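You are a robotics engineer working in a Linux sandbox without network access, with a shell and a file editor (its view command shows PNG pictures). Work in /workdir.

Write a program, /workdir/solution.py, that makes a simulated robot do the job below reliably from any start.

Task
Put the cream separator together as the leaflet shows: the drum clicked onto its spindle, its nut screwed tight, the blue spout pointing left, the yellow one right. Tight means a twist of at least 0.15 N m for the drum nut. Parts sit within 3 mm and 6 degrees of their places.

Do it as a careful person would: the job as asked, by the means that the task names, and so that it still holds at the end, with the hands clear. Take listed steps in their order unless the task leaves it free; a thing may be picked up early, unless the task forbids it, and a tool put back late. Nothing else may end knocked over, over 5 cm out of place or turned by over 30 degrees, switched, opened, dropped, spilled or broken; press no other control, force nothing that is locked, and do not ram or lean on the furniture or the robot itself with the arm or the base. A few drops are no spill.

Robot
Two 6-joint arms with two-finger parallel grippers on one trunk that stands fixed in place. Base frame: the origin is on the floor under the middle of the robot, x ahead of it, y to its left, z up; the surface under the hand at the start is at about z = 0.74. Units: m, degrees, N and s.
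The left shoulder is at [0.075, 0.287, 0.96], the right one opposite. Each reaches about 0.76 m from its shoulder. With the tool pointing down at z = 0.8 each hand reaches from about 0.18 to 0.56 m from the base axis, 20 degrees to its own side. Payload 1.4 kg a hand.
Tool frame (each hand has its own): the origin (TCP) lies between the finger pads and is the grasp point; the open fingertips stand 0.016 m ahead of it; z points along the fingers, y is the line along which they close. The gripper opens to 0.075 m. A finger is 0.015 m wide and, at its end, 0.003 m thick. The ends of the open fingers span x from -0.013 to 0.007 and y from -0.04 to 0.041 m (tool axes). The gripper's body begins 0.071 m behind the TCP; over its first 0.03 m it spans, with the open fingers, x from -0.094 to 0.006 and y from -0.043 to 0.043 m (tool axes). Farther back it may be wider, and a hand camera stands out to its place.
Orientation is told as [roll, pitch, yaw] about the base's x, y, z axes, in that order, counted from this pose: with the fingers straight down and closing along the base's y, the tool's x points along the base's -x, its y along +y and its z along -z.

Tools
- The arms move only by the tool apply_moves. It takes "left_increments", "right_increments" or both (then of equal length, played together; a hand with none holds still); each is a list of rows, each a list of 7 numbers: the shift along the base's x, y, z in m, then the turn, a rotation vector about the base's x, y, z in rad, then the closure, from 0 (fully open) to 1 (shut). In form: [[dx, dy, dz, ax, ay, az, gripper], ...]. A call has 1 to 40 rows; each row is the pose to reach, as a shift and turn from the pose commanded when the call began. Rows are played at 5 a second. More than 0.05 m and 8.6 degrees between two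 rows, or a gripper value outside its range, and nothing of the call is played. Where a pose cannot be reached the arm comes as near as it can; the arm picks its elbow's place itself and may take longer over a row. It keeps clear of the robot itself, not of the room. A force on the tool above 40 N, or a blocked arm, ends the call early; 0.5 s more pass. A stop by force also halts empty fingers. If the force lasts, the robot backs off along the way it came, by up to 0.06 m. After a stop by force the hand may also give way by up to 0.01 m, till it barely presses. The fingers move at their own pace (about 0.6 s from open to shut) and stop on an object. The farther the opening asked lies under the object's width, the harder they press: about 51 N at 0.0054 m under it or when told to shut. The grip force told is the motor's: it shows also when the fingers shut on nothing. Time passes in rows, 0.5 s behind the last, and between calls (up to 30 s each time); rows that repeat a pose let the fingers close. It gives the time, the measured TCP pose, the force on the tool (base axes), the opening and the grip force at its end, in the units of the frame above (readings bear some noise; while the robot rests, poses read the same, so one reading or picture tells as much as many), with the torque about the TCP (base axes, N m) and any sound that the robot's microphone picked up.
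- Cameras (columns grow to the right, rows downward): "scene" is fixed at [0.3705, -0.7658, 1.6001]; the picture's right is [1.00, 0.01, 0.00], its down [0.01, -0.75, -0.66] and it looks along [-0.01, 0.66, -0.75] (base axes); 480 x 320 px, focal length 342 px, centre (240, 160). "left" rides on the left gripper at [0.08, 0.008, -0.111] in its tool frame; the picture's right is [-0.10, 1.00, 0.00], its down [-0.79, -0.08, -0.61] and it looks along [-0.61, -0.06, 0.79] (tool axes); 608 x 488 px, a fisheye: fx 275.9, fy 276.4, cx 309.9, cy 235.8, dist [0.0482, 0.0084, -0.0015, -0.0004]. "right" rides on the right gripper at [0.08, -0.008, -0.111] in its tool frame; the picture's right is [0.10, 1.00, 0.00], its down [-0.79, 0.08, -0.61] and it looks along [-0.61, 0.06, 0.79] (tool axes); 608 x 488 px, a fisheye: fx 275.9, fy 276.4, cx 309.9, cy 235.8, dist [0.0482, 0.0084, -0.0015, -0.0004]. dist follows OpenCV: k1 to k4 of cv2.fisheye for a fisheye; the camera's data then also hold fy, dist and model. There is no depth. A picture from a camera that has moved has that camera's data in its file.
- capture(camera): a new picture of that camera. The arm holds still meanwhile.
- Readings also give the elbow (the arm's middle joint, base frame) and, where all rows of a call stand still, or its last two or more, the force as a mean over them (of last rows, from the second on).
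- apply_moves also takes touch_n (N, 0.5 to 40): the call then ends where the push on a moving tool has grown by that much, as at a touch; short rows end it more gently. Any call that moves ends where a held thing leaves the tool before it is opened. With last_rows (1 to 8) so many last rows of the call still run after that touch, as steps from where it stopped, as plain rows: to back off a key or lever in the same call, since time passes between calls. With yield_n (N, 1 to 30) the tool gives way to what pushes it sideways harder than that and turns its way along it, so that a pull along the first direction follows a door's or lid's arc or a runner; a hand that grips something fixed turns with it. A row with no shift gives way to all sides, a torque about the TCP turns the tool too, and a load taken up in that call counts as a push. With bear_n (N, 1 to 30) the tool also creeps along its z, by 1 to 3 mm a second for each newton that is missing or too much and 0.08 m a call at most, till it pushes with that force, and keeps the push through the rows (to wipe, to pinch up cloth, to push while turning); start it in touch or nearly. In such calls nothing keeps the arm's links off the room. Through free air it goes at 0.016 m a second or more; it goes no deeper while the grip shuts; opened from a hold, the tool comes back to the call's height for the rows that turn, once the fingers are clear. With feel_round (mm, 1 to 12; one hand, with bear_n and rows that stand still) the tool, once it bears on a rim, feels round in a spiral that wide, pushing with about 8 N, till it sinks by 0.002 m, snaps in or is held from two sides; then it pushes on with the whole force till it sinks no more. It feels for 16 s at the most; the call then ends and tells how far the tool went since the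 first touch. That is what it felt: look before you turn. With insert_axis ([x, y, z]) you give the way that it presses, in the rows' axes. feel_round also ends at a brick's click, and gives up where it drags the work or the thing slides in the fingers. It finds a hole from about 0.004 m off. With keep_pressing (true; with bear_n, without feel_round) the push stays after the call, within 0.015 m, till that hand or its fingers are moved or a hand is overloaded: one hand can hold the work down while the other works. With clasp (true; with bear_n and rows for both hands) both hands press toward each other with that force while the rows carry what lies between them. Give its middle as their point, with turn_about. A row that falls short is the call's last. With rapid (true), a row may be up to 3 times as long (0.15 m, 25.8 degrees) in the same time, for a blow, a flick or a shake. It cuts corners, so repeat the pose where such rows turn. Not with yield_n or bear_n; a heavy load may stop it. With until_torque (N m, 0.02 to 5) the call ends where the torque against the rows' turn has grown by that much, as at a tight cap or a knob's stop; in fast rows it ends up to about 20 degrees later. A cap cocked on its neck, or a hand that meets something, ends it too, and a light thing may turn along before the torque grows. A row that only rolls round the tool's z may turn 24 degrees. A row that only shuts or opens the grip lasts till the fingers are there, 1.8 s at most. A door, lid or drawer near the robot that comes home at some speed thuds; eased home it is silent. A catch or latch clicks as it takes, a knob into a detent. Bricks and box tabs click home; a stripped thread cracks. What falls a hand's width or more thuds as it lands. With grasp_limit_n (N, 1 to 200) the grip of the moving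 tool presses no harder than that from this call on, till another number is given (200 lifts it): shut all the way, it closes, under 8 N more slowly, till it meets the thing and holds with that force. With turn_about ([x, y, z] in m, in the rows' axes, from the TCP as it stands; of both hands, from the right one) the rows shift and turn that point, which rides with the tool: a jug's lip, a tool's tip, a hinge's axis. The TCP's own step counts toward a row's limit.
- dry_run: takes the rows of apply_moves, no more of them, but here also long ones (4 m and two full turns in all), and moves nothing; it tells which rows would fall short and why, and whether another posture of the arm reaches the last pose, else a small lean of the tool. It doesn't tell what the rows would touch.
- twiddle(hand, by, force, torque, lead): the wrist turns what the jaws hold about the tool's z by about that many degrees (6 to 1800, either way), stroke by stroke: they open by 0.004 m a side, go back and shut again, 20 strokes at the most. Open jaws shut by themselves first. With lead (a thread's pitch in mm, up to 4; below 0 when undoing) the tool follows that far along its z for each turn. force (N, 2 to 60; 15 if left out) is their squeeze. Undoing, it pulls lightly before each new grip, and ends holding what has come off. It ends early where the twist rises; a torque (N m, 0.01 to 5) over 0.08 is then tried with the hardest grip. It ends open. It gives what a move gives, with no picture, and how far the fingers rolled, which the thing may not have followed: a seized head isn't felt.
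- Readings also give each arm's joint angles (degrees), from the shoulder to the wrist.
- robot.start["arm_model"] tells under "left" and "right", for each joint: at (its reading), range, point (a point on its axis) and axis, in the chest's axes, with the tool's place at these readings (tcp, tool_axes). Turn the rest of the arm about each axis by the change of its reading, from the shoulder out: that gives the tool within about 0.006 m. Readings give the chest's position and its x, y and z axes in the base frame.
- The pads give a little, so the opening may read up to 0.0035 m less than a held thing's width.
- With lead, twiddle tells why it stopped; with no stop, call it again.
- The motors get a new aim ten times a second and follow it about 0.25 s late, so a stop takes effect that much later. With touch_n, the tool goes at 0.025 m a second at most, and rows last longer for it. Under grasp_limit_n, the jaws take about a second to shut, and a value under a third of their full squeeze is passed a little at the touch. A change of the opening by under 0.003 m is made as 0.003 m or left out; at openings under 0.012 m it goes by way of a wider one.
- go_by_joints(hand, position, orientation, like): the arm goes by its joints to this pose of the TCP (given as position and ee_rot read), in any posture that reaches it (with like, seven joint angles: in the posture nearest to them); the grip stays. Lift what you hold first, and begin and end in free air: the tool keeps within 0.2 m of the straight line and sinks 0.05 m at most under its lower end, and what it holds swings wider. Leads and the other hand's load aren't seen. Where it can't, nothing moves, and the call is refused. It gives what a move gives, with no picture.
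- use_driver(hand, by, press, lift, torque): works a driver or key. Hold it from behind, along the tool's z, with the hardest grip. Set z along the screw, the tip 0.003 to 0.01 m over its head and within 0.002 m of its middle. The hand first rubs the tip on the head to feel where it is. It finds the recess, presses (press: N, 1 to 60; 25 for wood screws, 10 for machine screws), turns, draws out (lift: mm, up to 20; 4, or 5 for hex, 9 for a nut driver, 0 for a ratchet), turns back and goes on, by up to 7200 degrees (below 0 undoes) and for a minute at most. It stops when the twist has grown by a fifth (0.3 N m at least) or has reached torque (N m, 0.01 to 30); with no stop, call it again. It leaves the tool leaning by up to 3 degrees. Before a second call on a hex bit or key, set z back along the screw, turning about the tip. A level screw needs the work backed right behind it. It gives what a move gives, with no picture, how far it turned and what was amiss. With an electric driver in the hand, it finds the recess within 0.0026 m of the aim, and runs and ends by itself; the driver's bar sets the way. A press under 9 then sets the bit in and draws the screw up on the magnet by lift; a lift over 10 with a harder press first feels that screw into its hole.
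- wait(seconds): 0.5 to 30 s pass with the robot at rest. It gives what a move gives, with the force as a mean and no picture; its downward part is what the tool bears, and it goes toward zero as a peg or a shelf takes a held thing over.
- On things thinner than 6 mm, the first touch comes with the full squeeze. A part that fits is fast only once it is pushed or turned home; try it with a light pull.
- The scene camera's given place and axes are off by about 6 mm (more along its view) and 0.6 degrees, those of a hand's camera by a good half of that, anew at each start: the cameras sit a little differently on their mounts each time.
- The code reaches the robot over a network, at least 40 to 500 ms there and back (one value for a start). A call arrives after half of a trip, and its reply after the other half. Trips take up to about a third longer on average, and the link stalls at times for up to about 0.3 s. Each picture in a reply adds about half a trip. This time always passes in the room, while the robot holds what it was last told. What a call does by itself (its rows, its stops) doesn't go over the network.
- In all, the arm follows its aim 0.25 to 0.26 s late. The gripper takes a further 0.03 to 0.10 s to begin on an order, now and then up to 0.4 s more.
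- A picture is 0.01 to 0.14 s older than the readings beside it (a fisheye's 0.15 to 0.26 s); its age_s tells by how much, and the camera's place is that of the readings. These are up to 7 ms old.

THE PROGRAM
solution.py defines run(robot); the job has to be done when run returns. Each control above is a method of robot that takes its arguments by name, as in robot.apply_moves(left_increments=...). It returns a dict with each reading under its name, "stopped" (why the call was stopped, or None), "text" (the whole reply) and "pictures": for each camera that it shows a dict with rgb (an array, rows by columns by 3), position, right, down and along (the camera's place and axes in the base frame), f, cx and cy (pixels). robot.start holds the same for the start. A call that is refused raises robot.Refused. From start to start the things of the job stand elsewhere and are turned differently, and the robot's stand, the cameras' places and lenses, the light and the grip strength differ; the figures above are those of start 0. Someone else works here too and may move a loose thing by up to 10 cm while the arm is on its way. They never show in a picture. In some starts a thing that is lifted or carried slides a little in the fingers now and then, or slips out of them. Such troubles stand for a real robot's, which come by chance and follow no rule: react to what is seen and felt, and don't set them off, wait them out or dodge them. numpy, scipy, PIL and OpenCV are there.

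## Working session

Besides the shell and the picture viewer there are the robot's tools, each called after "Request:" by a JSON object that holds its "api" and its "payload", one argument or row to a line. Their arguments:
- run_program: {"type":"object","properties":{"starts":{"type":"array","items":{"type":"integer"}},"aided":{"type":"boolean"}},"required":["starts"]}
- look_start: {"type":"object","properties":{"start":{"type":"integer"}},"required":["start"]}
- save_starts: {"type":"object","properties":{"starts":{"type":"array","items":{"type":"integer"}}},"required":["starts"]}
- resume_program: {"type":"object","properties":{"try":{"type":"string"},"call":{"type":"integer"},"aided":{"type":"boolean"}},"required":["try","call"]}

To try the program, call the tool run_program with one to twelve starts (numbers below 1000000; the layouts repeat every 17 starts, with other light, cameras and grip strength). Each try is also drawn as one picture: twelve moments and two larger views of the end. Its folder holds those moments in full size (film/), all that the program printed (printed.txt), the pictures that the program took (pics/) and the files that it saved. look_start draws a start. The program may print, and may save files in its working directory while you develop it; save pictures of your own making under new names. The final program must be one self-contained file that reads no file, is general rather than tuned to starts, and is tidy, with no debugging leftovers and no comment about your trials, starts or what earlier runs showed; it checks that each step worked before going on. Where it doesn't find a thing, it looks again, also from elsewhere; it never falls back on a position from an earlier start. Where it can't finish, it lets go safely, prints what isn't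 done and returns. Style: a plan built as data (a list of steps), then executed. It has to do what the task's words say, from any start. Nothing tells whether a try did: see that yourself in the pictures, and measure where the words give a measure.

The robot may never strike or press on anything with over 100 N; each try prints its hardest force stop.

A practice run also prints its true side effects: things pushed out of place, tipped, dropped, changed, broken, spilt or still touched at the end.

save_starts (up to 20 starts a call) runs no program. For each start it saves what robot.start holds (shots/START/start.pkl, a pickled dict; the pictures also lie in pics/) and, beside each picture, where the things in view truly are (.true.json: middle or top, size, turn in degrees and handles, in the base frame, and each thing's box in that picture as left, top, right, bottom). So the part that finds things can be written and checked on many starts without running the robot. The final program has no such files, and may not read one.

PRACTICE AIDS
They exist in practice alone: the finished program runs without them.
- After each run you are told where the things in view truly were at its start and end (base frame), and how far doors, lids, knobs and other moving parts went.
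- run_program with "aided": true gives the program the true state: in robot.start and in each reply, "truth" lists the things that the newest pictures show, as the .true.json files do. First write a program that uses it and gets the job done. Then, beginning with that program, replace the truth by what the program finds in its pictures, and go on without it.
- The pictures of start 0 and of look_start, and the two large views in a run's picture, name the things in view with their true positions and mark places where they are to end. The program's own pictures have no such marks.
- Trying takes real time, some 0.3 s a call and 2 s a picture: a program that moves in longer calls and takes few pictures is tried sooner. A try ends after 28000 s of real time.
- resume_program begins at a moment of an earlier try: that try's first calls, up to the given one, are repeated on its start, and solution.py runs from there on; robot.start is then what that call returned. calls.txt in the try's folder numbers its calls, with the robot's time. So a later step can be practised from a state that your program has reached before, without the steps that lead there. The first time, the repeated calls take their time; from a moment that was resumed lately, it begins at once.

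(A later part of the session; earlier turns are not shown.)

```bash
cd /workdir && cat mk.py && wc -l src/* && cat src/i_job.py
```

```text
import sys,glob
a=dict(x.split('=',1) for x in sys.argv[1:])
src=''.join(open(f).read() for f in sorted(glob.glob('/workdir/src/[a-y]_*.py')))
if 'final' not in a:
    src+=open('/workdir/zdev.py').read()+f"\nRESUME={a.get('resume')!r}\nMAXTRIES={a.get('tries',0)}\nLAST={a.get('last','len(PLAN)')}\n"
    if 'extra' in a: src+=open(a['extra']).read()
compile(src,'solution.py','exec'); open('/workdir/solution.py','w').write(src)
   192 src/a_geometry.py
   224 src/b_shapes.py
   202 src/c_picture.py
   242 src/d_belief.py
   127 src/e_room.py
   184 src/f_finding.py
   240 src/g_rig.py
   405 src/h_planning.py
   751 src/i_job.py
  2567 total


# ---------------------------------------------------------------- the job


@dataclass(frozen=True)
class Part:
    """A part to fit, in mm: its foot's height over the table when seated, and lifts above that seat."""

    kind: str
    seat: float
    clear: float  # the lift at which it passes over all that is built so far
    gates: tuple  # the lifts at which a snug fit begins
    bore: float = 0  # the height of those fits in the part
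    drop: float = 0  # the lift at which the fingers let go
    aim: float = 0.7  # how exactly it is aimed
    bite: float = 3.2  # how far past a gate it surely is in
    rubs: tuple = (2.5, 4)  # how far it may be rubbed about on a rim
    on: str = "base"  # the part whose axis it shares
    mass: float = 0.03  # in kg
    yaw: float = 0
    finish: str = None  # what makes it fast


SKIM = Part("skim spout", 87.3, clear=102, gates=(12.5, 5.5), aim=1, rubs=(), yaw=90)
CREAM = Part("cream spout", 131.3, clear=58, gates=(5.5,), aim=1, rubs=(), yaw=-90)
CHAMBER = Part("float chamber", 175.3, clear=22, gates=(5.5,), aim=1, rubs=())
FLOAT = Part("milk float", 184, clear=39, gates=(5,), drop=1.5, bite=2.6, rubs=(), on="float chamber")
TANK = Part("milk tank", 205.2, clear=24, gates=(6.5,), aim=1, rubs=(), mass=0.2)
STOPPER = Part("tank stopper", 213.2, clear=31, gates=(17.8,), aim=1, rubs=(), on="milk tank", finish="plug")
PLAN = [
    ("fit", Part("drum bottom", 89, clear=24, gates=(10.3,), drop=1, mass=0.2, finish="click")),
    *[("fit", Part("cone disc", 105.3 + 3.5 * i, clear=82 - 3.5 * i, gates=(55.7 - 3.5 * i, 41.2 - 3.5 * i), bore=16,
                   drop=max(9 - 3.5 * i, 2))) for i in range(6)],
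    ("fit", Part("top disc", 126.3, clear=61, gates=(34.7, 20.2), bore=16, drop=2)),
    ("fit", Part("drum hood", 105.3, clear=84, gates=(16.7,), bore=55)),
    ("fit", Part("drum nut", 163.3, clear=26, gates=(13.7,), bite=2.3, finish="screw")),
    *[("keep_in_reach", part) for part in (FLOAT, CREAM, CHAMBER, TANK)],
    ("fit", SKIM),
    ("fit", CREAM),
    ("aim", SKIM),
    ("aim", CREAM),
    ("fit", CHAMBER),
    ("fit", FLOAT),
    ("fit", TANK),
    ("fit", STOPPER),
    ("centre", STOPPER),
    ("aim", SKIM),
    ("aim", CREAM),
]
THREAD_PITCH = 1.5
LIKELY, SURE = 0.36, 0.58
PUSHES = (15, 20, 25, 30, 35)
IN_REACH = np.minimum(*(norm(GRID - shoulder(hand)[:2]) for hand in SIDE)) < 0.8
# Where the left hand looks from first, as x, y, z, yaw and pitch; the right one mirrors it.
VIEWS = [(0.27, 0.30, 1.0, 0, 0), (0.22, 0.12, 0.99, -15, 0), (0.36, 0.2, 1.0, -70, 10),
         (0.33, 0.12, 0.97, 30, 0), (0.30, 0.0, 0.97, -20, 10), (0.44, 0.02, 1.0, -55, 22),
         (0.50, 0.22, 1.0, -15, 22), (0.48, 0.44, 1.0, 10, 22), (0.30, 0.48, 0.99, 35, 5)]
VIEW_OFFSETS = [(0, 0, 0, 0, 0), (-0.03, 0.03, 0.01, 8, 5), (-0.02, -0.02, -0.01, -8, 8)]
PARKED = (0.22, 0.52, 1.03, 55, 15)
SEARCH_ORDER = [SPOUTS + ("milk tank", "float chamber", "top disc", "milk float"),
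                ("cone disc", "drum hood", "drum bottom", "tank stopper", "drum nut")]


def mirrored(hand, view):
    x, y, z, yaw, pitch = view
    return frame([x, y * SIDE[hand], z], pointing(yaw * DEG * SIDE[hand], pitch * DEG))


def leaning(thing):
    """How a thing rests with one side on the board's edge, as a tilt and its origin's height."""
    tilt = np.arctan2(BOARD - TABLE, 1.6 * thing.body.radius)
    return tilt, TABLE + thing.body.radius * np.sin(tilt)


def usual_rests(thing):
    """How a thing may rest before anyone has touched it."""
    if thing.kind in ON_PEGS:
        return [(0, PEG_SEAT)]
    if thing.kind == "tank stopper":
        return [(0, BOARD)]
    if thing.kind == "drum nut":
        return [(0, TABLE), (0, BOARD)]
    return [(tilt, TABLE + height) for tilt, height in thing.body.rests()
            if tilt == 0 or thing.kind == "drum bottom" and 100 * DEG < tilt < 130 * DEG]


def rests_on(thing, floor):
    """Every way in which a thing may lie on a flat top. The nut and the float are the same either way up."""
    return [(tilt, floor + height) for tilt, height in thing.body.rests()
            if tilt < 170 * DEG or thing.kind not in ("drum nut", "milk float")]


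class Job:
    def __init__(self, robot):
        self.rig = Rig(robot, ["base"] + [part.kind for action, part in PLAN if action == "fit"])
        self.room = Room()
        self.troubles = Trouble, robot.Refused, ValueError
        self.parked = set()
        self.shunned = {hand: [] for hand in SIDE}
        self.grasp = self.hand = None

    @property
    def belief(self):
        return self.rig.belief

    @property
    def planner(self):
        return Planner(self.belief, self.room, self.shunned)

    def seat_of(self, part, lift=0, spin=np.eye(4)):
        base, under = self.belief.one("base").pose, self.belief.one(part.on)
        aside = (under.pose - base)[:3, 3] * [1, 1, 0] if under.fitted else 0
        return shifted(base, aside) @ frame((part.seat + lift) * MM * Z, turn(part.yaw * DEG * Z)) @ spin

    def lifted(self, thing, part):
        """How many millimetres a thing is over its seat."""
        return (self.belief.where(thing) - self.seat_of(part))[2, 3] / MM

    def on_stack(self, thing):
        return norm((self.belief.where(thing) - self.belief.one("base").pose)[:2, 3]) < 30 * MM

    def stacked(self):
        """The fitted parts that make the outside of the separator; they lie loose on each other."""
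        things = [self.belief.one(part.kind) for part in (SKIM, CREAM, CHAMBER, TANK, STOPPER)]
        return [thing for thing in things if thing.fitted]

    # ---- seeing

    def survey(self):
        """Looks over the table with both hands, from other places if need be, and finds everything."""
        rig = self.rig
        for hand in SIDE:
            rig.anchor(hand)
        rig.move("right", [joints_for("right", mirrored("right", PARKED))], BRISK)
        for offset in VIEW_OFFSETS:
            pictures = []
            for hand in SIDE:
                for view in VIEWS:
                    rig.move(hand, [joints_for(hand, mirrored(hand, np.add(view, offset)))], BRISK)
                    pictures.append(rig.picture(hand))
                rig.move(hand, [joints_for(hand, mirrored(hand, PARKED))], BRISK)
                self.parked.add(hand)
            try:
                self.chart(pictures)
                break
            except Trouble as trouble:
                print(f"Looking again: {trouble}")
                rig.belief, self.room = Belief([thing.kind for thing in self.belief.things]), Room()
                rig.take(rig.reply)
        else:
            raise Trouble("the separator's base and peg board were not found")
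        for thing in self.belief.things:
            if thing.pose is None:
                self.search(thing)

    def chart(self, pictures):
        """Finds the base, the table and the parts in the pictures of a survey."""
        readings = self.belief.readings
        belief = self.rig.belief = find_base(self.belief, pictures)
        self.room.map_table(belief, pictures)
        for kinds in SEARCH_ORDER:
            allowed = (self.room.to_edge > 0) & IN_REACH & ((self.room.to_tall > 0) | (kinds is SEARCH_ORDER[0]))
            for kind in kinds:
                for thing in belief.all(kind):
                    rests = usual_rests(thing) + [leaning(thing)] * (kind == "drum nut")
                    guess = next(guesses_on_table(belief, pictures, thing, rests, allowed, by_hue=True), None)
                    if not guess or guess.merit < 0.5:
                        guess = best_of([guess] * bool(guess) + self.guesses_by_outline(pictures, thing, allowed))
                    if guess:
                        belief.suppose(thing, guess.pose, guess.deviations)
            sweep(belief, pictures, sorted(belief.known(), key=lambda thing: -thing.body.radius))
            self.room.map_table(belief, pictures)
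        self.room.map_board(belief)
        belief.follow(readings)

    def guesses_by_outline(self, pictures, thing, allowed):
        """Glare can wash a hue out. The outline alone then has to do, away from the leaflet's lines."""
        allowed = allowed & (self.room.to_tall > 30 * MM)
        return list(guesses_on_table(self.belief, pictures, thing, usual_rests(thing), allowed, by_hue=False))

    def guesses_anyhow(self, pictures, thing, allowed):
        """Where a thing may lie in any way. Odd ways count less, unless the board's edge props it."""
        beside = self.room.beside_board(level(TABLE)).reshape(allowed.shape)
        at_edge = (beside > -10 * MM) & (beside < thing.body.radius + 10 * MM)
        ways = [(usual_rests(thing), allowed), ([leaning(thing)], at_edge),
                (rests_on(thing, TABLE), beside > 0), (rests_on(thing, BOARD), beside < 0)]
        for odd, (rests, cells) in enumerate(ways):
            for guess in guesses_on_table(self.belief, pictures, thing, rests, allowed & cells, by_hue=True):
                if not self.room.buries(thing, guess.pose):
                    unlikely = odd and not self.room.props(thing, guess.pose)
                    yield replace(guess, merit=0.8 * guess.merit) if unlikely else guess

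    def look(self, hand, wanted=None):
        """Takes a picture and fits all that it shows; gives the things that fit. A held one may have slid."""
        belief, fitting = self.belief, set()
        picture = self.picture = self.rig.picture(hand)
        belief.attend(picture)
        belief.see_fingers(picture)
        for thing in sorted(belief.known(), key=lambda thing: (thing.kind != "base", -thing.body.radius)):
            if thing.kind != "base":
                belief.loosen(thing, spread(0.3, 0.3, 0.4, 0.4) if thing.holder else spread(0.1, 0.02, 0.02, 0.05))
            quality = belief.see(picture, thing) or 0
            for slide in (3, 7, 12) if thing.holder == hand else ():
                if quality < 0.55:
                    belief.slide(thing, slide)
                    quality = belief.see(picture, thing) or 0
            if quality < LEAST_QUALITY and not thing.holder and not thing.fitted:
                if thing is wanted or not thing.faint and in_plain_view(belief, picture, thing):
                    belief.loosen(thing, spread(3, 1.5, 2, 4))
                    quality, thing.missed = belief.see(picture, thing) or 0, True
            if quality >= LEAST_QUALITY:
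                fitting.add(thing)
                thing.missed = False
        return fitting

    def confirm(self, hand, thing):
        """Checks that a thing is where it should be. If the stand hides it, a look from elsewhere has to do."""
        if thing not in self.look(hand, thing):
            skin = carry(self.belief.where(thing), thing.body.skin(8 * MM))
            if not (behind_stand(self.picture.eye, skin).mean() > 0.3 and (thing.faint or thing.holder)):
                raise Trouble(f"the {thing.kind} is not where it was")
            thing.missed = False

    def check_stack(self):
        """Checks in the last picture that the stacked parts are still there."""
        belief, picture = self.belief, self.picture

        def gone(thing):
            return in_plain_view(belief, picture, thing) and (belief.see(picture, thing, np.inf) or 0) < 0.2

        for thing in filter(gone, self.stacked()):
            self.jostled()
            if gone(thing):
                raise Trouble(f"the {thing.kind} has left its place")

    def wide_views(self, place):
        """The survey's views that are free now, as hands and tool poses, those nearest to a place first."""
        views = []
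        for hand, view in product(SIDE, VIEWS):
            tools = np.array([shifted(mirrored(hand, view), height * Z) for height in (0, 0.07)])
            views += [(hand, tool) for tool in tools[self.planner.free_views(hand, tools)][:1]]
        return sorted(views, key=lambda view: norm(place - carry(view[1], np.array([-0.03, 0, 0.22]))))

    def photograph(self, views):
        """Pictures from those of these views that the arms can get to."""
        pictures = []
        for hand, tool in sorted(views, key=lambda view: view[0] != self.hand):
            with suppress(Trouble):
                self.travel(hand, tool)
                self.rig.set_opening(hand, OPEN)
                self.look(hand)
                pictures.append(self.picture)
        return pictures

    def guesses_round(self, place, within, pictures, thing, part, last):
        """Where a thing may be near a place, the likeliest first: on the table, at its last pose, or on the stack."""
        if not pictures:
            return []
        allowed = (self.room.to_edge > 0) & IN_REACH & (norm(GRID - place[:2]) < within)
        guesses = list(self.guesses_anyhow(pictures, thing, allowed))
        if last is not None and norm(carry(last, thing.middle) - place) < within:
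            guesses += weigh(self.belief, pictures, thing, last, spread(3, 2, 4, 4))
        if part and norm((place - self.seat_of(part)[:3, 3])[:2]) < within / 2:
            guesses += guesses_over(self.belief, pictures, thing, self.seat_of(part), part.clear * MM)
        return sorted(guesses or self.guesses_by_outline(pictures, thing, allowed), key=lambda guess: -guess.merit)

    def search(self, thing, part=None):
        """Looks for a thing round where it was last, then farther off. A doubtful find gets a closer look."""
        last, thing.pose, pictures, refuted = thing.pose, None, [], []
        place = self.belief.one("base").pose[:3, 3] if last is None else carry(last, thing.middle)
        wide = self.wide_views(place)
        for views, within in ((self.planner.viewpoints(thing, place), 0.15), (wide[:4], 0.3), (wide[4:], 2)):
            pictures += self.photograph(views)
            for guess in self.guesses_round(place, within, pictures, thing, part, last)[:3]:
                middle, closest = carry(guess.pose, thing.middle), pictures
                if any(norm(middle - wrong) < 20 * MM for wrong in refuted):
                    continue
                if guess.merit < SURE and norm(middle - place) > 30 * MM:
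                    closest = self.photograph(self.planner.viewpoints(thing, middle))
                    guess = best_of(self.guesses_round(middle, 30 * MM, closest, thing, part, guess.pose))
                if guess and guess.merit > LIKELY:
< truncated lines 300-450 >
...1, 0])

        def point():
            return carry(self.belief.where(thing), bore)

        for _ in range(3):
            miss = point() + rig.sinking(hand, point(), (point() - gate)[2])[1] - gate
            if norm(miss) < part.aim * MM:
                break
            rig.move(hand, [rig.joints(hand) + rig.swing(hand, point(), -miss)], SLOW)
        down, _ = rig.sinking(hand, point(), (point() - gate)[2] + 7 * MM)
        rig.move(hand, [rig.joints(hand) + down], SLOW, free=False)
        for reach in (*rubs, None):
            if (point() - gate)[2] < -part.bite * MM:
                return True
            if reach:
                rig.rub(hand, point(), gate - point(), reach * MM)
        return False

    def insert(self, thing, part):
        """Lowers a held part onto the stack."""
        rig, hand = self.rig, thing.holder
        low = self.seat_of(part, part.drop)
        goal = self.planner.best_spin(thing, low, (part.clear - part.drop) * MM, rig.width(hand) + PLAY)
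        if goal is None:
            raise Trouble(f"the {thing.kind} can't be fitted as it is held")

        def tool(lift):
            return self.seat_of(part, lift, inverse(low) @ goal) @ inverse(thing.pose)

        self.shunned[hand].append(tool(part.drop))
        rig.sounds = ""
        self.travel(hand, tool(part.clear), tool(part.drop))
        self.confirm(hand, thing)
        self.check_stack()
        for gate in part.gates:
            for attempt, beyond in enumerate((0, 1.5, -1.5, 0)):
                if attempt or self.lifted(thing, part) > gate + 11:
                    rig.glide(hand, tool(gate + 8))
                    self.confirm(hand, thing)
                if self.pass_gate(thing, part, gate, beyond, part.rubs or (1.5,) * (attempt == 3)):
                    break
            else:
                raise Trouble(f"the {thing.kind} does not go in")
        if self.lifted(thing, part) > part.drop + 1.5 or part.kind in SPOUTS:
            rig.glide(hand, tool(part.drop - 1), CALM, free=False)
        self.shunned[hand].pop()

    def engaged(self, thing, part):
        """Whether a part is so far into its thread or plug hole that it must not be pulled up again."""
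        return part.finish in ("screw", "plug") and self.on_stack(thing) and self.lifted(thing, part) < 11.5

    def seated(self, thing, part):
        error = difference(self.belief.where(thing), self.seat_of(part))
        return norm(error[:3]) < 2.5 * MM and angle_between(self.belief.where(thing)[:3, 2], Z) < 3 * DEG

    def seat_as_turned(self, thing, part, lift=0):
        """A thing's pose on the stack's axis at this lift, turned as it is."""
        turned = heading(self.belief.where(thing)[:, 0]) - heading(self.seat_of(part)[:, 0])
        return self.seat_of(part, lift, frame(rotation=turn(turned * Z)))

    def release(self, thing, part):
        """Lets a part go on the stack, and checks that it sits in its place."""
        self.let_go(self.hand, thing, self.seat_as_turned(thing, part), (part.clear - part.drop) * MM, 0.7)
        if part.finish:
            return
        self.confirm(self.hand, thing)
        if not self.seated(thing, part):
            thing.missed = True
            raise Trouble(f"the {thing.kind} does not sit right")

    def push(self, thing, part, force):
        goal = self.seat_as_turned(thing, part, max(self.lifted(thing, part) - 4, 0))
        self.rig.press(thing.holder, goal @ inverse(thing.pose), force)

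    def click(self, thing, part):
        """Presses the drum home, with a steeper grip if the hand leans too far to push."""
        if "snap" not in self.rig.sounds and angle_between(self.belief.tool(thing.holder)[:3, 2], -Z) > 32 * DEG:
            self.let_go(thing.holder, thing, self.belief.where(thing), LIFT)
            self.confirm(self.hand, thing)
            self.take(thing, self.planner.steepest(thing))
        for force in PUSHES[1:]:
            if "snap" not in self.rig.sounds:
                self.push(thing, part, force)
        if "snap" not in self.rig.sounds:
            raise Trouble("the drum does not click")

    def jostled(self):
        """Allows that the parts stacked on the base have shifted in their play."""
        for thing in self.stacked():
            self.belief.loosen(thing, spread(1.5, 0, 0, 0))

    def tank_miss(self):
        """The shift that would bring the tank over the base."""
        return (self.belief.one("base").pose - self.belief.one(TANK.kind).pose)[:3, 3] * [1, 1, 0]

    def steer_tank(self, hand):
        """Draws the tank over the base by the stopper, which the hand holds."""
        for _ in range(3):
            self.jostled()
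            self.look(hand)
            if norm(self.tank_miss()) < 1.3 * MM:
                return
            self.rig.urge(hand, shifted(self.belief.tool(hand), self.tank_miss()), np.eye(3)[:, :2], 0.9 * MM)

    def plug(self, thing, part):
        """Pushes the stopper ever harder, till it is down; one that is all but down gets one push more."""
        for force in PUSHES:
            before = self.lifted(thing, part)
            self.push(thing, part, force)
            self.jostled()
            if self.lifted(thing, part) < 3.5:
                self.confirm(thing.holder, thing)
                if self.lifted(thing, part) < 0.8 or before < 2:
                    break
        if self.lifted(thing, part) > 2.5:
            raise Trouble("the stopper does not go home")
        self.steer_tank(thing.holder)

    def straighten(self, thing, part):
        """Looks at the whole stack from the side; if the tank is off the base's axis, draws it there."""
        if thing.holder:
            self.let_go(thing.holder, thing, self.belief.where(thing), LIFT)
        for _ in range(3):
            self.jostled()
            self.photograph(self.planner.side_views(self.seat_of(CREAM, 20)[:3, 3]))
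            self.check_stack()
            if norm(self.tank_miss()) < 2.2 * MM:
                return
            self.take(thing, self.planner.steepest(thing))
            self.steer_tank(self.hand)
            self.let_go(self.hand, thing, self.belief.where(thing), LIFT)
        raise Trouble("the tank does not stand over the base")

    def screw(self, thing, part):
        """Runs the nut down stroke by stroke with a light grip, and tightens it in short turns with a firm one.

        It is tight when two short turns in a row have met the full twist.
        """
        rig, hand, felt = self.rig, thing.holder, [0]

        def carried(tool, angles, sink=0):
            return [nudged(tool, np.r_[0, 0, -sink, 0, 0, angle], self.seat_of(part)[:3, 3]) for angle in angles]

        def grip(pitch):
            pad = self.seat_of(part, self.lifted(thing, part) + 13)[:3, 3]
            rotation = pointing(heading(pad - shoulder(hand)), pitch)
            return frame(pad - rotation @ PAD, rotation)

        def arc(tool):
            return self.planner.longest_arc(hand, tool, self.seat_of(part)[:3, 3])

        def merit(pitch):
            return min(np.ptp(arc(grip(pitch))), 170 * DEG) - 0.7 * pitch

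        start = self.belief.tool(hand)
        rig.wind(hand, carried(start, np.linspace(0, max(arc(start)[0], -90 * DEG), 14), 2 * MM))
        started = self.seat_of(part, np.clip(self.lifted(thing, part), 0, 10))
        self.belief.suppose(thing, started, spread(0.3, 1.5, 1, 0.1))
        pitch = max(np.arange(15, 50, 5) * DEG, key=merit)
        last, first = arc(grip(pitch))
        angle = wrap(heading(-self.belief.tool(hand)[:3, 0]) - heading(-grip(pitch)[:3, 0]))
        for _ in range(int(10 * 2 * np.pi / max(first - last, 60 * DEG))):
            rig.set_opening(hand, 44 * MM)
            back = carried(grip(pitch), np.linspace(angle, first, 12))
            rig.move(hand, [self.belief.joints_to(hand, tool) for tool in back], BRISK)
            self.confirm(hand, thing)
            near, angle = self.lifted(thing, part) < 1, last
            rig.set_opening(hand, 0, 30 if near else 14)
            angles = np.linspace(0, last - first, int((first - last) / (7 * DEG)) + 2)
            tools = carried(self.belief.tool(hand), angles, 2 * MM)
            rows = 2 if near else len(tools)
            for row in range(0, len(tools) - 1, rows):
                felt.append(rig.wind(hand, tools[row:row + rows + 1]))
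                if near and min(felt[-2:]) > TIGHT:
                    return
            sunk = min(THREAD_PITCH * (first - last) / (2 * np.pi), self.lifted(thing, part))
            thing.pose = shifted(thing.pose, -sunk * MM * Z)
            self.belief.loosen(thing, spread(0.1, 0.4, 0.5, 0))
        raise Trouble("the nut does not come tight")

    def assemble(self, thing, part):
        """Puts a thing in its place."""
        if not thing.holder:
            self.find_lost(thing, part)
            if self.seated(thing, part) and not part.finish:
                return
            if self.engaged(thing, part):
                self.take(thing, self.planner.steepest(thing))
            else:
                self.fetch(thing, part)
        if not self.engaged(thing, part):
            self.insert(thing, part)
        if part.finish:
            getattr(self, part.finish)(thing, part)
        self.release(thing, part)

    def put_aside(self, thing, part):
        """Moves a thing to a free place if the stack will be in the way when its turn comes."""
        if thing.holder:
            self.set_down(thing, self.planner.stages(thing))
        self.find_lost(thing, part)
        seats = {step.kind: self.seat_of(step) for action, step in PLAN[:PLAN.index(("fit", part))] if action == "fit"}
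        later = [body for other in self.belief.known() if other is not thing
                 for body in other.bodies(other.pose if other.fitted else seats.get(other.kind, other.pose))]
        grasp = self.planner.transfer(thing, self.seat_of(part, part.drop), (part.clear - part.drop) * MM, later)
        if grasp and grasp.stage is not None:
            self.take(thing, grasp)
            self.lift(thing, part)
            self.confirm(grasp.hand, thing)
            self.set_down(thing, chain([grasp.stage], self.planner.stages(thing)))

    def swing(self, thing, part):
        """Looks at a spout's nozzle from close by; if it is off its direction, swings it there between the fingers."""
        rig, grasp = self.rig, self.planner.fork(thing)
        allowed = (4 if self.belief.one("milk tank").fitted else 2.5) * DEG
        self.approach(thing, grasp)
        for _ in range(4):
            self.belief.suppose(thing, find_yaw(self.belief, [self.picture], thing), spread(0.5, 0.5, 0.5, 2))
            self.confirm(grasp.hand, thing)
            if abs(difference(thing.pose, self.seat_of(part))[5]) < allowed:
                return
            self.straddle(thing, grasp)
            rig.set_opening(grasp.hand, (grasp.grip.width + 1) * MM)
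            goal = self.seat_of(part) @ grasp.pose
            rig.urge(grasp.hand, goal, goal[:3, 1:2], MM)
            self.let_go(grasp.hand, thing, self.seat_of(part), LIFT)
            self.look(grasp.hand)
        raise Trouble(f"the {thing.kind} does not point its way")

    def recover(self, thing, part, regrip):
        """Gets the hand clear after a trouble, with the thing if it still has it."""
        hand = self.hand
        if thing.holder and not self.holds(hand):
            self.belief.suppose(thing, self.belief.where(thing), spread(5, 5, 5, 5))
            self.rig.servos[hand].mass, thing.missed = 0, True
        if thing.holder and self.engaged(thing, part):
            self.let_go(hand, thing, self.belief.where(thing), LIFT)
        elif thing.holder:
            self.lift(thing, part)
            if thing not in self.look(hand, thing) or regrip:
                self.set_down(thing, self.planner.stages(thing))
        elif hand and hand not in self.parked:
            if self.rig.closure[hand] == 1:
                self.rig.set_opening(hand, self.rig.width(hand) + 1.5 * PLAY)
            self.get_clear(hand, LIFT * (self.belief.tool(hand)[2, 3] < SAFE_HEIGHT))

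    def persist(self, work, thing, part, tries=8):
        """Does a piece of work, trying anew after each trouble."""
        for attempt in range(tries):
            with suppress(*self.troubles):
                if attempt:
                    self.recover(thing, part, regrip=attempt % 2 == 0)
            try:
                work(thing, part)
                self.shunned = {hand: [] for hand in SIDE}
                return
            except self.troubles as trouble:
                print(f"{part.kind}: {trouble}")
        raise Trouble(f"the {part.kind} failed {tries} times")

    # ---- the plan's actions

    def fit(self, part):
        loose = [thing for thing in self.belief.all(part.kind) if not thing.fitted]
        thing = min(loose, key=lambda thing: thing.pose is None)
        self.persist(self.assemble, thing, part)
        thing.fitted = True

    def keep_in_reach(self, part):
        thing = self.belief.one(part.kind)
        try:
            self.persist(self.put_aside, thing, part, tries=3)
        except Trouble:
            self.recover(thing, part, regrip=True)

    def aim(self, part):
        self.persist(self.swing, self.belief.one(part.kind), part)

    def centre(self, part):
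        self.persist(self.straighten, self.belief.one(part.kind), part, tries=3)

    def withdraw(self):
        """Puts down what is still held and takes both hands clear."""
        for hand in sorted(SIDE, key=lambda hand: hand != self.hand):
            thing = self.belief.held(hand)
            with suppress(*self.troubles):
                if thing and self.holds(hand):
                    self.set_down(thing, self.planner.stages(thing))
            with suppress(*self.troubles):
                if thing and thing.holder:
                    self.unload(thing)
            with suppress(*self.troubles):
                self.park(hand)

    def unload(self, thing):
        """Lowers a held thing straight onto whatever is under it and lets it go."""
        hand, bodies = thing.holder, self.belief.bodies(but=thing)
        skin = carry(self.belief.where(thing), thing.body.skin(8 * MM))
        depth = next(depth for depth in np.arange(0, 1, 2 * MM)
                     if self.room.gap(skin - (depth + 2 * MM) * Z, bodies).min() < 0)
        with suppress(*self.troubles):
            self.rise(hand, -depth)
        self.let_go(hand, thing, self.belief.where(thing), LIFT)


def run(robot):
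    job, steps = Job(robot), list(PLAN)
    try:
        job.survey()
        while steps:
            action, part = steps[0]
            getattr(job, action)(part)
            steps.pop(0)
        print("The separator is assembled.")
    except job.troubles as trouble:
        print(f"Stopped: {trouble}. Not done: " + ", ".join(f"{action} the {part.kind}" for action, part in steps))
    finally:
        job.withdraw()
```

```bash
cd /workdir && rm -rf src_bak6 && cp -r src src_bak6 && python3 mk.py final=1 && wc solution.py && grep -n "truth\|open(\|pickle\|trace" solution.py; python3 -m pyflakes solution.py 2>&1 | head; head -60 solution.py
```

```text
  2567  15775 130246 solution.py
python3.13: No module named pyflakes
"""Assembles the cream separator.

The two hand cameras fit the outlines of the parts. One Kalman filter holds the places of the
parts together with the errors of the arms, so every picture also improves the arms' aim. The job
is a list of steps; each is planned against a collision model, carried out, and then checked.
"""
from contextlib import suppress
from copy import deepcopy
from dataclasses import dataclass, replace
from functools import lru_cache
from itertools import chain, product

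import cv2
import numpy as np
from scipy.spatial.transform import Rotation

MM = 0.001
DEG = np.pi / 180
X, Y, Z = np.eye(3)
TABLE = 0.74
STAND_EDGE = np.array([0.164, 0, 0.86])
STAND_THICKNESS = 0.06
SIDE = {"left": 1, "right": -1}
OTHER = {"left": "right", "right": "left"}
RANDOM = np.random.default_rng(0)


class Trouble(Exception):
    """A step could not be done as planned."""


# ---------------------------------------------------------------- frames


def norm(v):
    return np.sqrt(np.sum(np.square(v), axis=-1))


def unit(v):
    return v / np.maximum(norm(v), 1e-12)[..., None]


def turn(vector):
    return cv2.Rodrigues(np.array(vector, float))[0]


def turn_vector(rotation):
    return Rotation.from_matrix(rotation).as_rotvec()


def turn_onto(a, b):
    """The least rotation that takes direction a to direction b."""
    axis = np.cross(a, b)
    if norm(axis) < 1e-9:
        return np.eye(3) if a @ b > 0 else turn(np.pi * unit(np.cross(a, X + Y / 3)))
    return turn(unit(axis) * np.arctan2(norm(axis), a @ b))


def angle_between(a, b):
    return np.arctan2(norm(np.cross(a, b)), a @ b)
```

Request:
{"api": "run_program", "payload": {
  "starts": [61,62,63,64,65,66,67,68,69,70,71,72]
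}}

```text
start 61: the program ran to its end; ended at 1550 s after 622 calls; force stops 0; side effects: none; picture: runs/059_start61/film.png
truly, at the start (base frame, m): cone disc middle [0.197, -0.203, 0.771], turned -84.0 degrees; cone disc middle [0.206, -0.291, 0.771], turned -84.0 degrees; cone disc middle [0.215, -0.378, 0.771], turned -84.0 degrees; cone disc middle [0.285, -0.194, 0.771], turned -84.0 degrees; cone disc middle [0.293, -0.282, 0.771], turned -84.0 degrees; cone disc middle [0.302, -0.369, 0.771], turned -84.0 degrees; top disc middle [0.372, -0.185, 0.777], turned -84.0 degrees; drum hood middle [0.246, 0.119, 0.769], turned 123.0 degrees; skim spout middle [0.249, 0.314, 0.765], turned 96.0 degrees; cream spout middle [0.428, 0.271, 0.765], turned 71.0 degrees; float chamber middle [0.289, 0.505, 0.758], turned 92.0 degrees; milk float middle [0.558, 0.021, 0.748], turned 4.0 degrees; milk tank middle [0.648, 0.28, 0.79], turned 58.0 degrees; tank stopper middle [0.39, -0.361, 0.813], turned -84.0 degrees; drum bottom middle [0.241, 0.003, 0.762], turned 105.0 degrees; drum nut middle [0.544, -0.043, 0.746], turned -175.0 degrees
truly, at the end (base frame, m): skim spout middle [0.353, 0.068, 0.852], turned 91.0 degrees; cream spout middle [0.353, -0.01, 0.896], turned -89.0 degrees; float chamber middle [0.352, 0.029, 0.933], turned 11.0 degrees; milk tank middle [0.354, 0.03, 0.995], turned -15.0 degrees; tank stopper middle [0.354, 0.031, 1.015], turned -27.0 degrees; drying board middle [0.293, -0.282, 0.762], turned -84.0 degrees
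cream spout: the cream spout is not where it was
The separator is assembled.

start 62: the program ran to its end; ended at 1259 s after 572 calls; force stops 0; side effects: none; picture: runs/059_start62/film.png
truly, at the start (base frame, m): cone disc middle [0.308, -0.242, 0.771], turned -90.0 degrees; cone disc middle [0.308, -0.33, 0.771], turned -90.0 degrees; cone disc middle [0.309, -0.418, 0.771], turned -90.0 degrees; cone disc middle [0.396, -0.241, 0.771], turned -90.0 degrees; cone disc middle [0.396, -0.329, 0.771], turned -90.0 degrees; cone disc middle [0.397, -0.417, 0.771], turned -90.0 degrees; top disc middle [0.484, -0.24, 0.777], turned -90.0 degrees; drum hood middle [0.495, -0.026, 0.769], turned 108.0 degrees; skim spout middle [0.23, 0.251, 0.765], turned 97.0 degrees; cream spout middle [0.381, 0.193, 0.765], turned 98.0 degrees; float chamber middle [0.301, 0.481, 0.758], turned 27.0 degrees; milk float middle [0.234, 0.029, 0.748], turned -92.0 degrees; milk tank middle [0.622, 0.231, 0.79], turned 123.0 degrees; tank stopper middle [0.485, -0.416, 0.813], turned -90.0 degrees; drum bottom middle [0.263, -0.075, 0.762], turned 70.0 degrees; drum nut middle [0.449, -0.132, 0.746], turned -136.0 degrees
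truly, at the end (base frame, m): skim spout middle [0.355, 0.019, 0.852], turned 90.0 degrees; cream spout middle [0.355, -0.058, 0.896], turned -90.0 degrees; float chamber middle [0.354, -0.019, 0.933], turned -55.0 degrees; milk tank middle [0.353, -0.02, 0.995], turned 76.0 degrees; tank stopper middle [0.354, -0.02, 1.015], turned -38.0 degrees; drying board middle [0.396, -0.329, 0.762], turned -90.0 degrees
skim spout: the skim spout is not where it was
The separator is assembled.

start 63: the program ran to its end; ended at 1420 s after 596 calls; force stops 0; side effects: none; picture: runs/059_start63/film.png
truly, at the start (base frame, m): cone disc middle [0.207, -0.158, 0.771], turned -92.0 degrees; cone disc middle [0.203, -0.246, 0.771], turned -92.0 degrees; cone disc middle [0.2, -0.334, 0.771], turned -92.0 degrees; cone disc middle [0.294, -0.161, 0.771], turned -92.0 degrees; cone disc middle [0.291, -0.249, 0.771], turned -92.0 degrees; cone disc middle [0.288, -0.337, 0.771], turned -92.0 degrees; top disc middle [0.382, -0.164, 0.777], turned -92.0 degrees; drum hood middle [0.576, 0.139, 0.769], turned 73.0 degrees; skim spout middle [0.238, 0.39, 0.765], turned 97.0 degrees; cream spout middle [0.418, 0.237, 0.765], turned 86.0 degrees; float chamber middle [0.314, 0.601, 0.758], turned -83.0 degrees; milk float middle [0.422, -0.007, 0.748], turned 75.0 degrees; milk tank middle [0.624, 0.337, 0.79], turned 49.0 degrees; tank stopper middle [0.376, -0.34, 0.813], turned -92.0 degrees; drum bottom middle [0.236, 0.104, 0.762], turned 123.0 degrees; drum nut middle [0.428, -0.347, 0.753], turned 88.0 degrees
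truly, at the end (base frame, m): skim spout middle [0.355, 0.119, 0.852], turned 90.0 degrees; cream spout middle [0.356, 0.042, 0.896], turned -89.0 degrees; float chamber middle [0.356, 0.081, 0.933], turned -165.0 degrees; milk tank middle [0.355, 0.08, 0.995], turned 2.0 degrees; tank stopper middle [0.356, 0.082, 1.015], turned -11.0 degrees; drying board middle [0.291, -0.249, 0.762], turned -92.0 degrees
skim spout: the skim spout is not where it was
The separator is assembled.

start 64: the program ran to its end; ended at 1299 s after 536 calls; force stops 0; side effects: none; picture: runs/059_start64/film.png
truly, at the start (base frame, m): cone disc middle [0.331, -0.146, 0.771], turned -76.0 degrees; cone disc middle [0.352, -0.231, 0.771], turned -76.0 degrees; cone disc middle [0.373, -0.317, 0.771], turned -76.0 degrees; cone disc middle [0.416, -0.125, 0.771], turned -76.0 degrees; cone disc middle [0.437, -0.21, 0.771], turned -76.0 degrees; cone disc middle [0.459, -0.295, 0.771], turned -76.0 degrees; top disc middle [0.501, -0.103, 0.777], turned -76.0 degrees; drum hood middle [0.313, 0.237, 0.769], turned -139.0 degrees; skim spout middle [0.297, 0.425, 0.765], turned 73.0 degrees; cream spout middle [0.49, 0.374, 0.765], turned 96.0 degrees; float chamber middle [0.689, 0.376, 0.758], turned 30.0 degrees; milk float middle [0.276, 0.134, 0.748], turned -118.0 degrees; milk tank middle [0.687, 0.166, 0.79], turned -103.0 degrees; tank stopper middle [0.544, -0.274, 0.813], turned -76.0 degrees; drum bottom middle [0.26, 0.027, 0.784], turned -115.0 degrees; drum nut middle [0.42, 0.04, 0.751], turned -43.0 degrees
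truly, at the end (base frame, m): skim spout middle [0.406, 0.168, 0.852], turned 90.0 degrees; cream spout middle [0.406, 0.091, 0.896], turned -88.0 degrees; float chamber middle [0.404, 0.129, 0.933], turned 8.0 degrees; milk tank middle [0.404, 0.129, 0.995], turned -106.0 degrees; tank stopper middle [0.405, 0.13, 1.015], turned -25.0 degrees
The separator is assembled.

start 65: the program ran to its end; ended at 1505 s after 697 calls; force stops 1, the hardest at 145 N; side effects: none; picture: runs/059_start65/film.png
truly, at the start (base frame, m): cone disc middle [0.243, -0.219, 0.771], turned -88.0 degrees; cone disc middle [0.246, -0.307, 0.771], turned -88.0 degrees; cone disc middle [0.25, -0.395, 0.771], turned -88.0 degrees; cone disc middle [0.331, -0.215, 0.771], turned -88.0 degrees; cone disc middle [0.334, -0.303, 0.771], turned -88.0 degrees; cone disc middle [0.337, -0.391, 0.771], turned -88.0 degrees; top disc middle [0.419, -0.212, 0.777], turned -88.0 degrees; drum hood middle [0.237, 0.137, 0.769], turned -78.0 degrees; skim spout middle [0.231, 0.306, 0.765], turned 86.0 degrees; cream spout middle [0.403, 0.2, 0.765], turned -95.0 degrees; float chamber middle [0.386, 0.435, 0.758], turned -64.0 degrees; milk float middle [0.505, 0.027, 0.748], turned -93.0 degrees; milk tank middle [0.611, 0.303, 0.79], turned -37.0 degrees; tank stopper middle [0.425, -0.388, 0.813], turned -88.0 degrees; drum bottom middle [0.234, -0.11, 0.762], turned 169.0 degrees; drum nut middle [0.44, -0.118, 0.746], turned 96.0 degrees
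truly, at the end (base frame, m): skim spout middle [0.355, 0.07, 0.852], turned 92.0 degrees; cream spout middle [0.356, -0.008, 0.896], turned -90.0 degrees; float chamber middle [0.355, 0.031, 0.933], turned -126.0 degrees; milk tank middle [0.355, 0.03, 0.995], turned -75.0 degrees; tank stopper middle [0.356, 0.031, 1.015], turned -26.0 degrees; drying board middle [0.334, -0.303, 0.762], turned -88.0 degrees
skim spout: the left arm was stopped: stopped in row 1 (left hand): the force on the tool passed its limit at 145 N (the readings are from after the stop); the commanded pose is now the measured one
skim spout: the skim spout is not where it was
skim spout: the skim spout is not where it was
skim spout: the skim spout is not where it was
skim spout: the skim spout is not where it was
cream spout: the cream spout is not where it was
cream spout: the cream spout is not where it was
cream spout: the cream spout is not where it was
cream spout: the cream spout is not where it was
cream spout: the cream spout is not where it was
cream spout: the cream spout is not where it was
cream spout: the cream spout is not where it was
The separator is assembled.

start 66: the program ran to its end; ended at 1336 s after 607 calls; force stops 0; side effects: none; picture: runs/059_start66/film.png
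truly, at the start (base frame, m): cone disc middle [0.265, -0.272, 0.771], turned -65.0 degrees; cone disc middle [0.302, -0.352, 0.771], turned -65.0 degrees; cone disc middle [0.339, -0.432, 0.771], turned -65.0 degrees; cone disc middle [0.345, -0.235, 0.771], turned -65.0 degrees; cone disc middle [0.382, -0.315, 0.771], turned -65.0 degrees; cone disc middle [0.419, -0.395, 0.771], turned -65.0 degrees; top disc middle [0.425, -0.198, 0.777], turned -65.0 degrees; drum hood middle [0.547, 0.173, 0.769], turned 23.0 degrees; skim spout middle [0.262, 0.301, 0.765], turned 88.0 degrees; cream spout middle [0.43, 0.269, 0.765], turned 92.0 degrees; float chamber middle [0.382, 0.494, 0.758], turned 1.0 degrees; milk float middle [0.326, 0.094, 0.748], turned 31.0 degrees; milk tank middle [0.743, 0.256, 0.79], turned 124.0 degrees; tank stopper middle [0.499, -0.358, 0.813], turned -65.0 degrees; drum bottom middle [0.268, -0.078, 0.762], turned 168.0 degrees; drum nut middle [0.525, 0.073, 0.746], turned -171.0 degrees
truly, at the end (base frame, m): skim spout middle [0.405, 0.069, 0.852], turned 90.0 degrees; cream spout middle [0.406, -0.009, 0.896], turned -91.0 degrees; float chamber middle [0.405, 0.029, 0.933], turned -70.0 degrees; milk tank middle [0.405, 0.029, 0.995], turned 104.0 degrees; tank stopper middle [0.406, 0.03, 1.015], turned -15.0 degrees; drying board middle [0.382, -0.315, 0.762], turned -65.0 degrees
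The separator is assembled.

start 67: the program ran to its end; ended at 1344 s after 628 calls; force stops 0; side effects: none; picture: runs/059_start67/film.png
truly, at the start (base frame, m): cone disc middle [0.253, -0.129, 0.771], turned -76.0 degrees; cone disc middle [0.274, -0.214, 0.771], turned -76.0 degrees; cone disc middle [0.296, -0.299, 0.771], turned -76.0 degrees; cone disc middle [0.338, -0.107, 0.771], turned -76.0 degrees; cone disc middle [0.36, -0.192, 0.771], turned -76.0 degrees; cone disc middle [0.381, -0.278, 0.771], turned -76.0 degrees; top disc middle [0.423, -0.085, 0.777], turned -76.0 degrees; drum hood middle [0.278, 0.196, 0.769], turned 149.0 degrees; skim spout middle [0.268, 0.397, 0.765], turned 87.0 degrees; cream spout middle [0.422, 0.374, 0.765], turned 89.0 degrees; float chamber middle [0.37, 0.581, 0.758], turned 166.0 degrees; milk float middle [0.305, 0.032, 0.748], turned -87.0 degrees; milk tank middle [0.603, 0.385, 0.79], turned -176.0 degrees; tank stopper middle [0.467, -0.256, 0.813], turned -76.0 degrees; drum bottom middle [0.487, 0.025, 0.762], turned -88.0 degrees; drum nut middle [0.639, -0.049, 0.746], turned 120.0 degrees
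truly, at the end (base frame, m): skim spout middle [0.405, 0.168, 0.852], turned 89.0 degrees; cream spout middle [0.406, 0.091, 0.896], turned -88.0 degrees; float chamber middle [0.404, 0.13, 0.933], turned 98.0 degrees; milk tank middle [0.405, 0.131, 0.995], turned 145.0 degrees; tank stopper middle [0.405, 0.131, 1.015], turned -35.0 degrees
The separator is assembled.

start 68: the program ran to its end; ended at 1344 s after 582 calls; force stops 0; side effects: none; picture: runs/059_start68/film.png
truly, at the start (base frame, m): cone disc middle [0.255, -0.142, 0.771], turned -91.0 degrees; cone disc middle [0.253, -0.23, 0.771], turned -91.0 degrees; cone disc middle [0.252, -0.318, 0.771], turned -91.0 degrees; cone disc middle [0.343, -0.144, 0.771], turned -91.0 degrees; cone disc middle [0.341, -0.232, 0.771], turned -91.0 degrees; cone disc middle [0.34, -0.32, 0.771], turned -91.0 degrees; top disc middle [0.431, -0.145, 0.777], turned -91.0 degrees; drum hood middle [0.281, 0.127, 0.769], turned 82.0 degrees; skim spout middle [0.282, 0.287, 0.765], turned 91.0 degrees; cream spout middle [0.423, 0.311, 0.765], turned 93.0 degrees; float chamber middle [0.503, 0.524, 0.758], turned 24.0 degrees; milk float middle [0.524, 0.069, 0.748], turned -125.0 degrees; milk tank middle [0.603, 0.228, 0.79], turned -100.0 degrees; tank stopper middle [0.428, -0.321, 0.813], turned -91.0 degrees; drum bottom middle [0.3, -0.002, 0.762], turned -9.0 degrees; drum nut middle [0.512, -0.134, 0.746], turned -156.0 degrees
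truly, at the end (base frame, m): skim spout middle [0.405, 0.118, 0.852], turned 90.0 degrees; cream spout middle [0.406, 0.042, 0.896], turned -88.0 degrees; float chamber middle [0.405, 0.08, 0.933], turned -46.0 degrees; milk tank middle [0.404, 0.079, 0.995], turned -119.0 degrees; tank stopper middle [0.404, 0.079, 1.015], turned -62.0 degrees; drying board middle [0.341, -0.232, 0.762], turned -91.0 degrees
The separator is assembled.

start 69: the program ran to its end; ended at 1372 s after 632 calls; force stops 0; side effects: none; picture: runs/059_start69/film.png
truly, at the start (base frame, m): cone disc middle [0.374, -0.136, 0.771], turned -92.0 degrees; cone disc middle [0.371, -0.224, 0.771], turned -92.0 degrees; cone disc middle [0.368, -0.312, 0.771], turned -92.0 degrees; cone disc middle [0.462, -0.139, 0.771], turned -92.0 degrees; cone disc middle [0.459, -0.227, 0.771], turned -92.0 degrees; cone disc middle [0.456, -0.315, 0.771], turned -92.0 degrees; top disc middle [0.55, -0.142, 0.777], turned -92.0 degrees; drum hood middle [0.33, 0.14, 0.769], turned -90.0 degrees; skim spout middle [0.335, 0.297, 0.765], turned 90.0 degrees; cream spout middle [0.48, 0.289, 0.765], turned 90.0 degrees; float chamber middle [0.481, 0.475, 0.758], turned -89.0 degrees; milk float middle [0.347, 0.063, 0.748], turned 90.0 degrees; milk tank middle [0.668, 0.198, 0.79], turned -32.0 degrees; tank stopper middle [0.544, -0.318, 0.813], turned -92.0 degrees; drum bottom middle [0.331, -0.028, 0.784], turned -92.0 degrees; drum nut middle [0.575, 0.003, 0.746], turned -129.0 degrees
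truly, at the end (base frame, m): skim spout middle [0.456, 0.118, 0.852], turned 90.0 degrees; cream spout middle [0.456, 0.041, 0.896], turned -89.0 degrees; float chamber middle [0.455, 0.081, 0.933], turned -143.0 degrees; milk tank middle [0.454, 0.08, 0.995], turned -79.0 degrees; tank stopper middle [0.454, 0.079, 1.015], turned -52.0 degrees
drum bottom: the drum bottom is not where it was
The separator is assembled.

start 70: the program ran to its end; ended at 1297 s after 590 calls; force stops 0; side effects: none; picture: runs/059_start70/film.png
truly, at the start (base frame, m): cone disc middle [0.23, -0.248, 0.771], turned -78.0 degrees; cone disc middle [0.249, -0.334, 0.771], turned -78.0 degrees; cone disc middle [0.268, -0.42, 0.771], turned -78.0 degrees; cone disc middle [0.316, -0.229, 0.771], turned -78.0 degrees; cone disc middle [0.335, -0.315, 0.771], turned -78.0 degrees; cone disc middle [0.354, -0.401, 0.771], turned -78.0 degrees; top disc middle [0.402, -0.21, 0.777], turned -78.0 degrees; drum hood middle [0.455, -0.019, 0.769], turned -156.0 degrees; skim spout middle [0.234, 0.207, 0.765], turned 89.0 degrees; cream spout middle [0.397, 0.27, 0.765], turned 92.0 degrees; float chamber middle [0.41, 0.458, 0.758], turned 168.0 degrees; milk float middle [0.191, -0.004, 0.748], turned -85.0 degrees; milk tank middle [0.625, 0.27, 0.79], turned 131.0 degrees; tank stopper middle [0.44, -0.382, 0.813], turned -78.0 degrees; drum bottom middle [0.215, -0.091, 0.784], turned -90.0 degrees; drum nut middle [0.488, -0.128, 0.746], turned -175.0 degrees
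truly, at the end (base frame, m): skim spout middle [0.355, 0.069, 0.852], turned 90.0 degrees; cream spout middle [0.354, -0.009, 0.896], turned -90.0 degrees; float chamber middle [0.354, 0.031, 0.933], turned 96.0 degrees; milk tank middle [0.355, 0.031, 0.995], turned 70.0 degrees; tank stopper middle [0.357, 0.032, 1.015], turned -17.0 degrees; drying board middle [0.335, -0.315, 0.762], turned -78.0 degrees
drum nut: the drum nut is not where it was
milk float: the milk float is not where it was
The separator is assembled.

start 71: the program ran to its end; ended at 1284 s after 599 calls; force stops 0; side effects: none; picture: runs/059_start71/film.png
truly, at the start (base frame, m): cone disc middle [0.287, -0.182, 0.771], turned -90.0 degrees; cone disc middle [0.287, -0.27, 0.771], turned -90.0 degrees; cone disc middle [0.287, -0.358, 0.771], turned -90.0 degrees; cone disc middle [0.375, -0.182, 0.771], turned -90.0 degrees; cone disc middle [0.375, -0.27, 0.771], turned -90.0 degrees; cone disc middle [0.375, -0.358, 0.771], turned -90.0 degrees; top disc middle [0.463, -0.182, 0.777], turned -90.0 degrees; drum hood middle [0.626, 0.1, 0.769], turned 57.0 degrees; skim spout middle [0.269, 0.261, 0.765], turned 85.0 degrees; cream spout middle [0.455, 0.169, 0.765], turned -83.0 degrees; float chamber middle [0.321, 0.521, 0.758], turned -83.0 degrees; milk float middle [0.272, 0.07, 0.748], turned -168.0 degrees; milk tank middle [0.586, 0.412, 0.79], turned 75.0 degrees; tank stopper middle [0.463, -0.358, 0.813], turned -90.0 degrees; drum bottom middle [0.467, -0.1, 0.762], turned -57.0 degrees; drum nut middle [0.551, -0.268, 0.746], turned -148.0 degrees
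truly, at the end (base frame, m): skim spout middle [0.405, 0.068, 0.852], turned 90.0 degrees; cream spout middle [0.405, -0.009, 0.896], turned -89.0 degrees; float chamber middle [0.404, 0.03, 0.933], turned -151.0 degrees; milk tank middle [0.405, 0.031, 0.995], turned 24.0 degrees; drying board middle [0.375, -0.27, 0.762], turned -90.0 degrees
The separator is assembled.

start 72: the program ran to its end; ended at 1336 s after 625 calls; force stops 0; side effects: none; picture: runs/059_start72/film.png
truly, at the start (base frame, m): cone disc middle [0.28, -0.207, 0.771], turned -87.0 degrees; cone disc middle [0.284, -0.295, 0.771], turned -87.0 degrees; cone disc middle [0.288, -0.383, 0.771], turned -87.0 degrees; cone disc middle [0.368, -0.203, 0.771], turned -87.0 degrees; cone disc middle [0.372, -0.291, 0.771], turned -87.0 degrees; cone disc middle [0.376, -0.379, 0.771], turned -87.0 degrees; top disc middle [0.456, -0.199, 0.777], turned -87.0 degrees; drum hood middle [0.307, 0.133, 0.769], turned -143.0 degrees; skim spout middle [0.277, 0.325, 0.765], turned 88.0 degrees; cream spout middle [0.451, 0.234, 0.765], turned -100.0 degrees; float chamber middle [0.439, 0.422, 0.758], turned 80.0 degrees; milk float middle [0.515, 0.061, 0.748], turned 149.0 degrees; milk tank middle [0.68, 0.254, 0.79], turned 67.0 degrees; tank stopper middle [0.464, -0.375, 0.813], turned -87.0 degrees; drum bottom middle [0.291, 0.038, 0.762], turned 91.0 degrees; drum nut middle [0.448, -0.092, 0.746], turned -177.0 degrees
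truly, at the end (base frame, m): skim spout middle [0.406, 0.068, 0.852], turned 90.0 degrees; cream spout middle [0.406, -0.009, 0.896], turned -88.0 degrees; float chamber middle [0.405, 0.03, 0.933], turned 0.0 degrees; milk tank middle [0.405, 0.029, 0.995], turned 44.0 degrees; tank stopper middle [0.406, 0.03, 1.015], turned -38.0 degrees; drying board middle [0.372, -0.291, 0.762], turned -87.0 degrees
float chamber: the float chamber is not where it was
The separator is assembled.
```

```bash
cd /workdir && ls runs/059_start65 runs/059_start65/film && cat runs/059_start65/printed.txt && grep -n -i "stop\|145" runs/059_start65/calls.txt | cut -c1-260 | head -20; ls runs/059_start65/pics | wc -l; cmp solution.py <(cat src/[a-y]_*.py) && echo same
```

```text
runs/059_start65:
calls.txt
film
film.png
pics
printed.txt
solution.py

runs/059_start65/film:
00_0s.png
01_49s.png
02_123s.png
03_178s.png
04_254s.png
05_352s.png
06_540s.png
07_752s.png
08_982s.png
09_1154s.png
10_1354s.png
11_1505s.png
skim spout: the left arm was stopped: stopped in row 1 (left hand): the force on the tool passed its limit at 145 N (the readings are from after the stop); the commanded pose is now the measured one
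skim spout: the skim spout is not where it was
skim spout: the skim spout is not where it was
skim spout: the skim spout is not where it was
skim spout: the skim spout is not where it was
cream spout: the cream spout is not where it was
cream spout: the cream spout is not where it was
cream spout: the cream spout is not where it was
cream spout: the cream spout is not where it was
cream spout: the cream spout is not where it was
cream spout: the cream spout is not where it was
cream spout: the cream spout is not where it was
The separator is assembled.
53:53 145.4 s apply_moves
54:54 145.5 s capture
145:145 335.8 s capture
521:521 1145.4 s apply_moves
522:522 1145.5 s capture
673:673 1450.9 s apply_moves
674:674 1451.1 s dry_run
675:675 1454.9 s apply_moves
676:676 1456.5 s apply_moves
677:677 1456.5 s capture
678:678 1457.0 s dry_run
340
same
```

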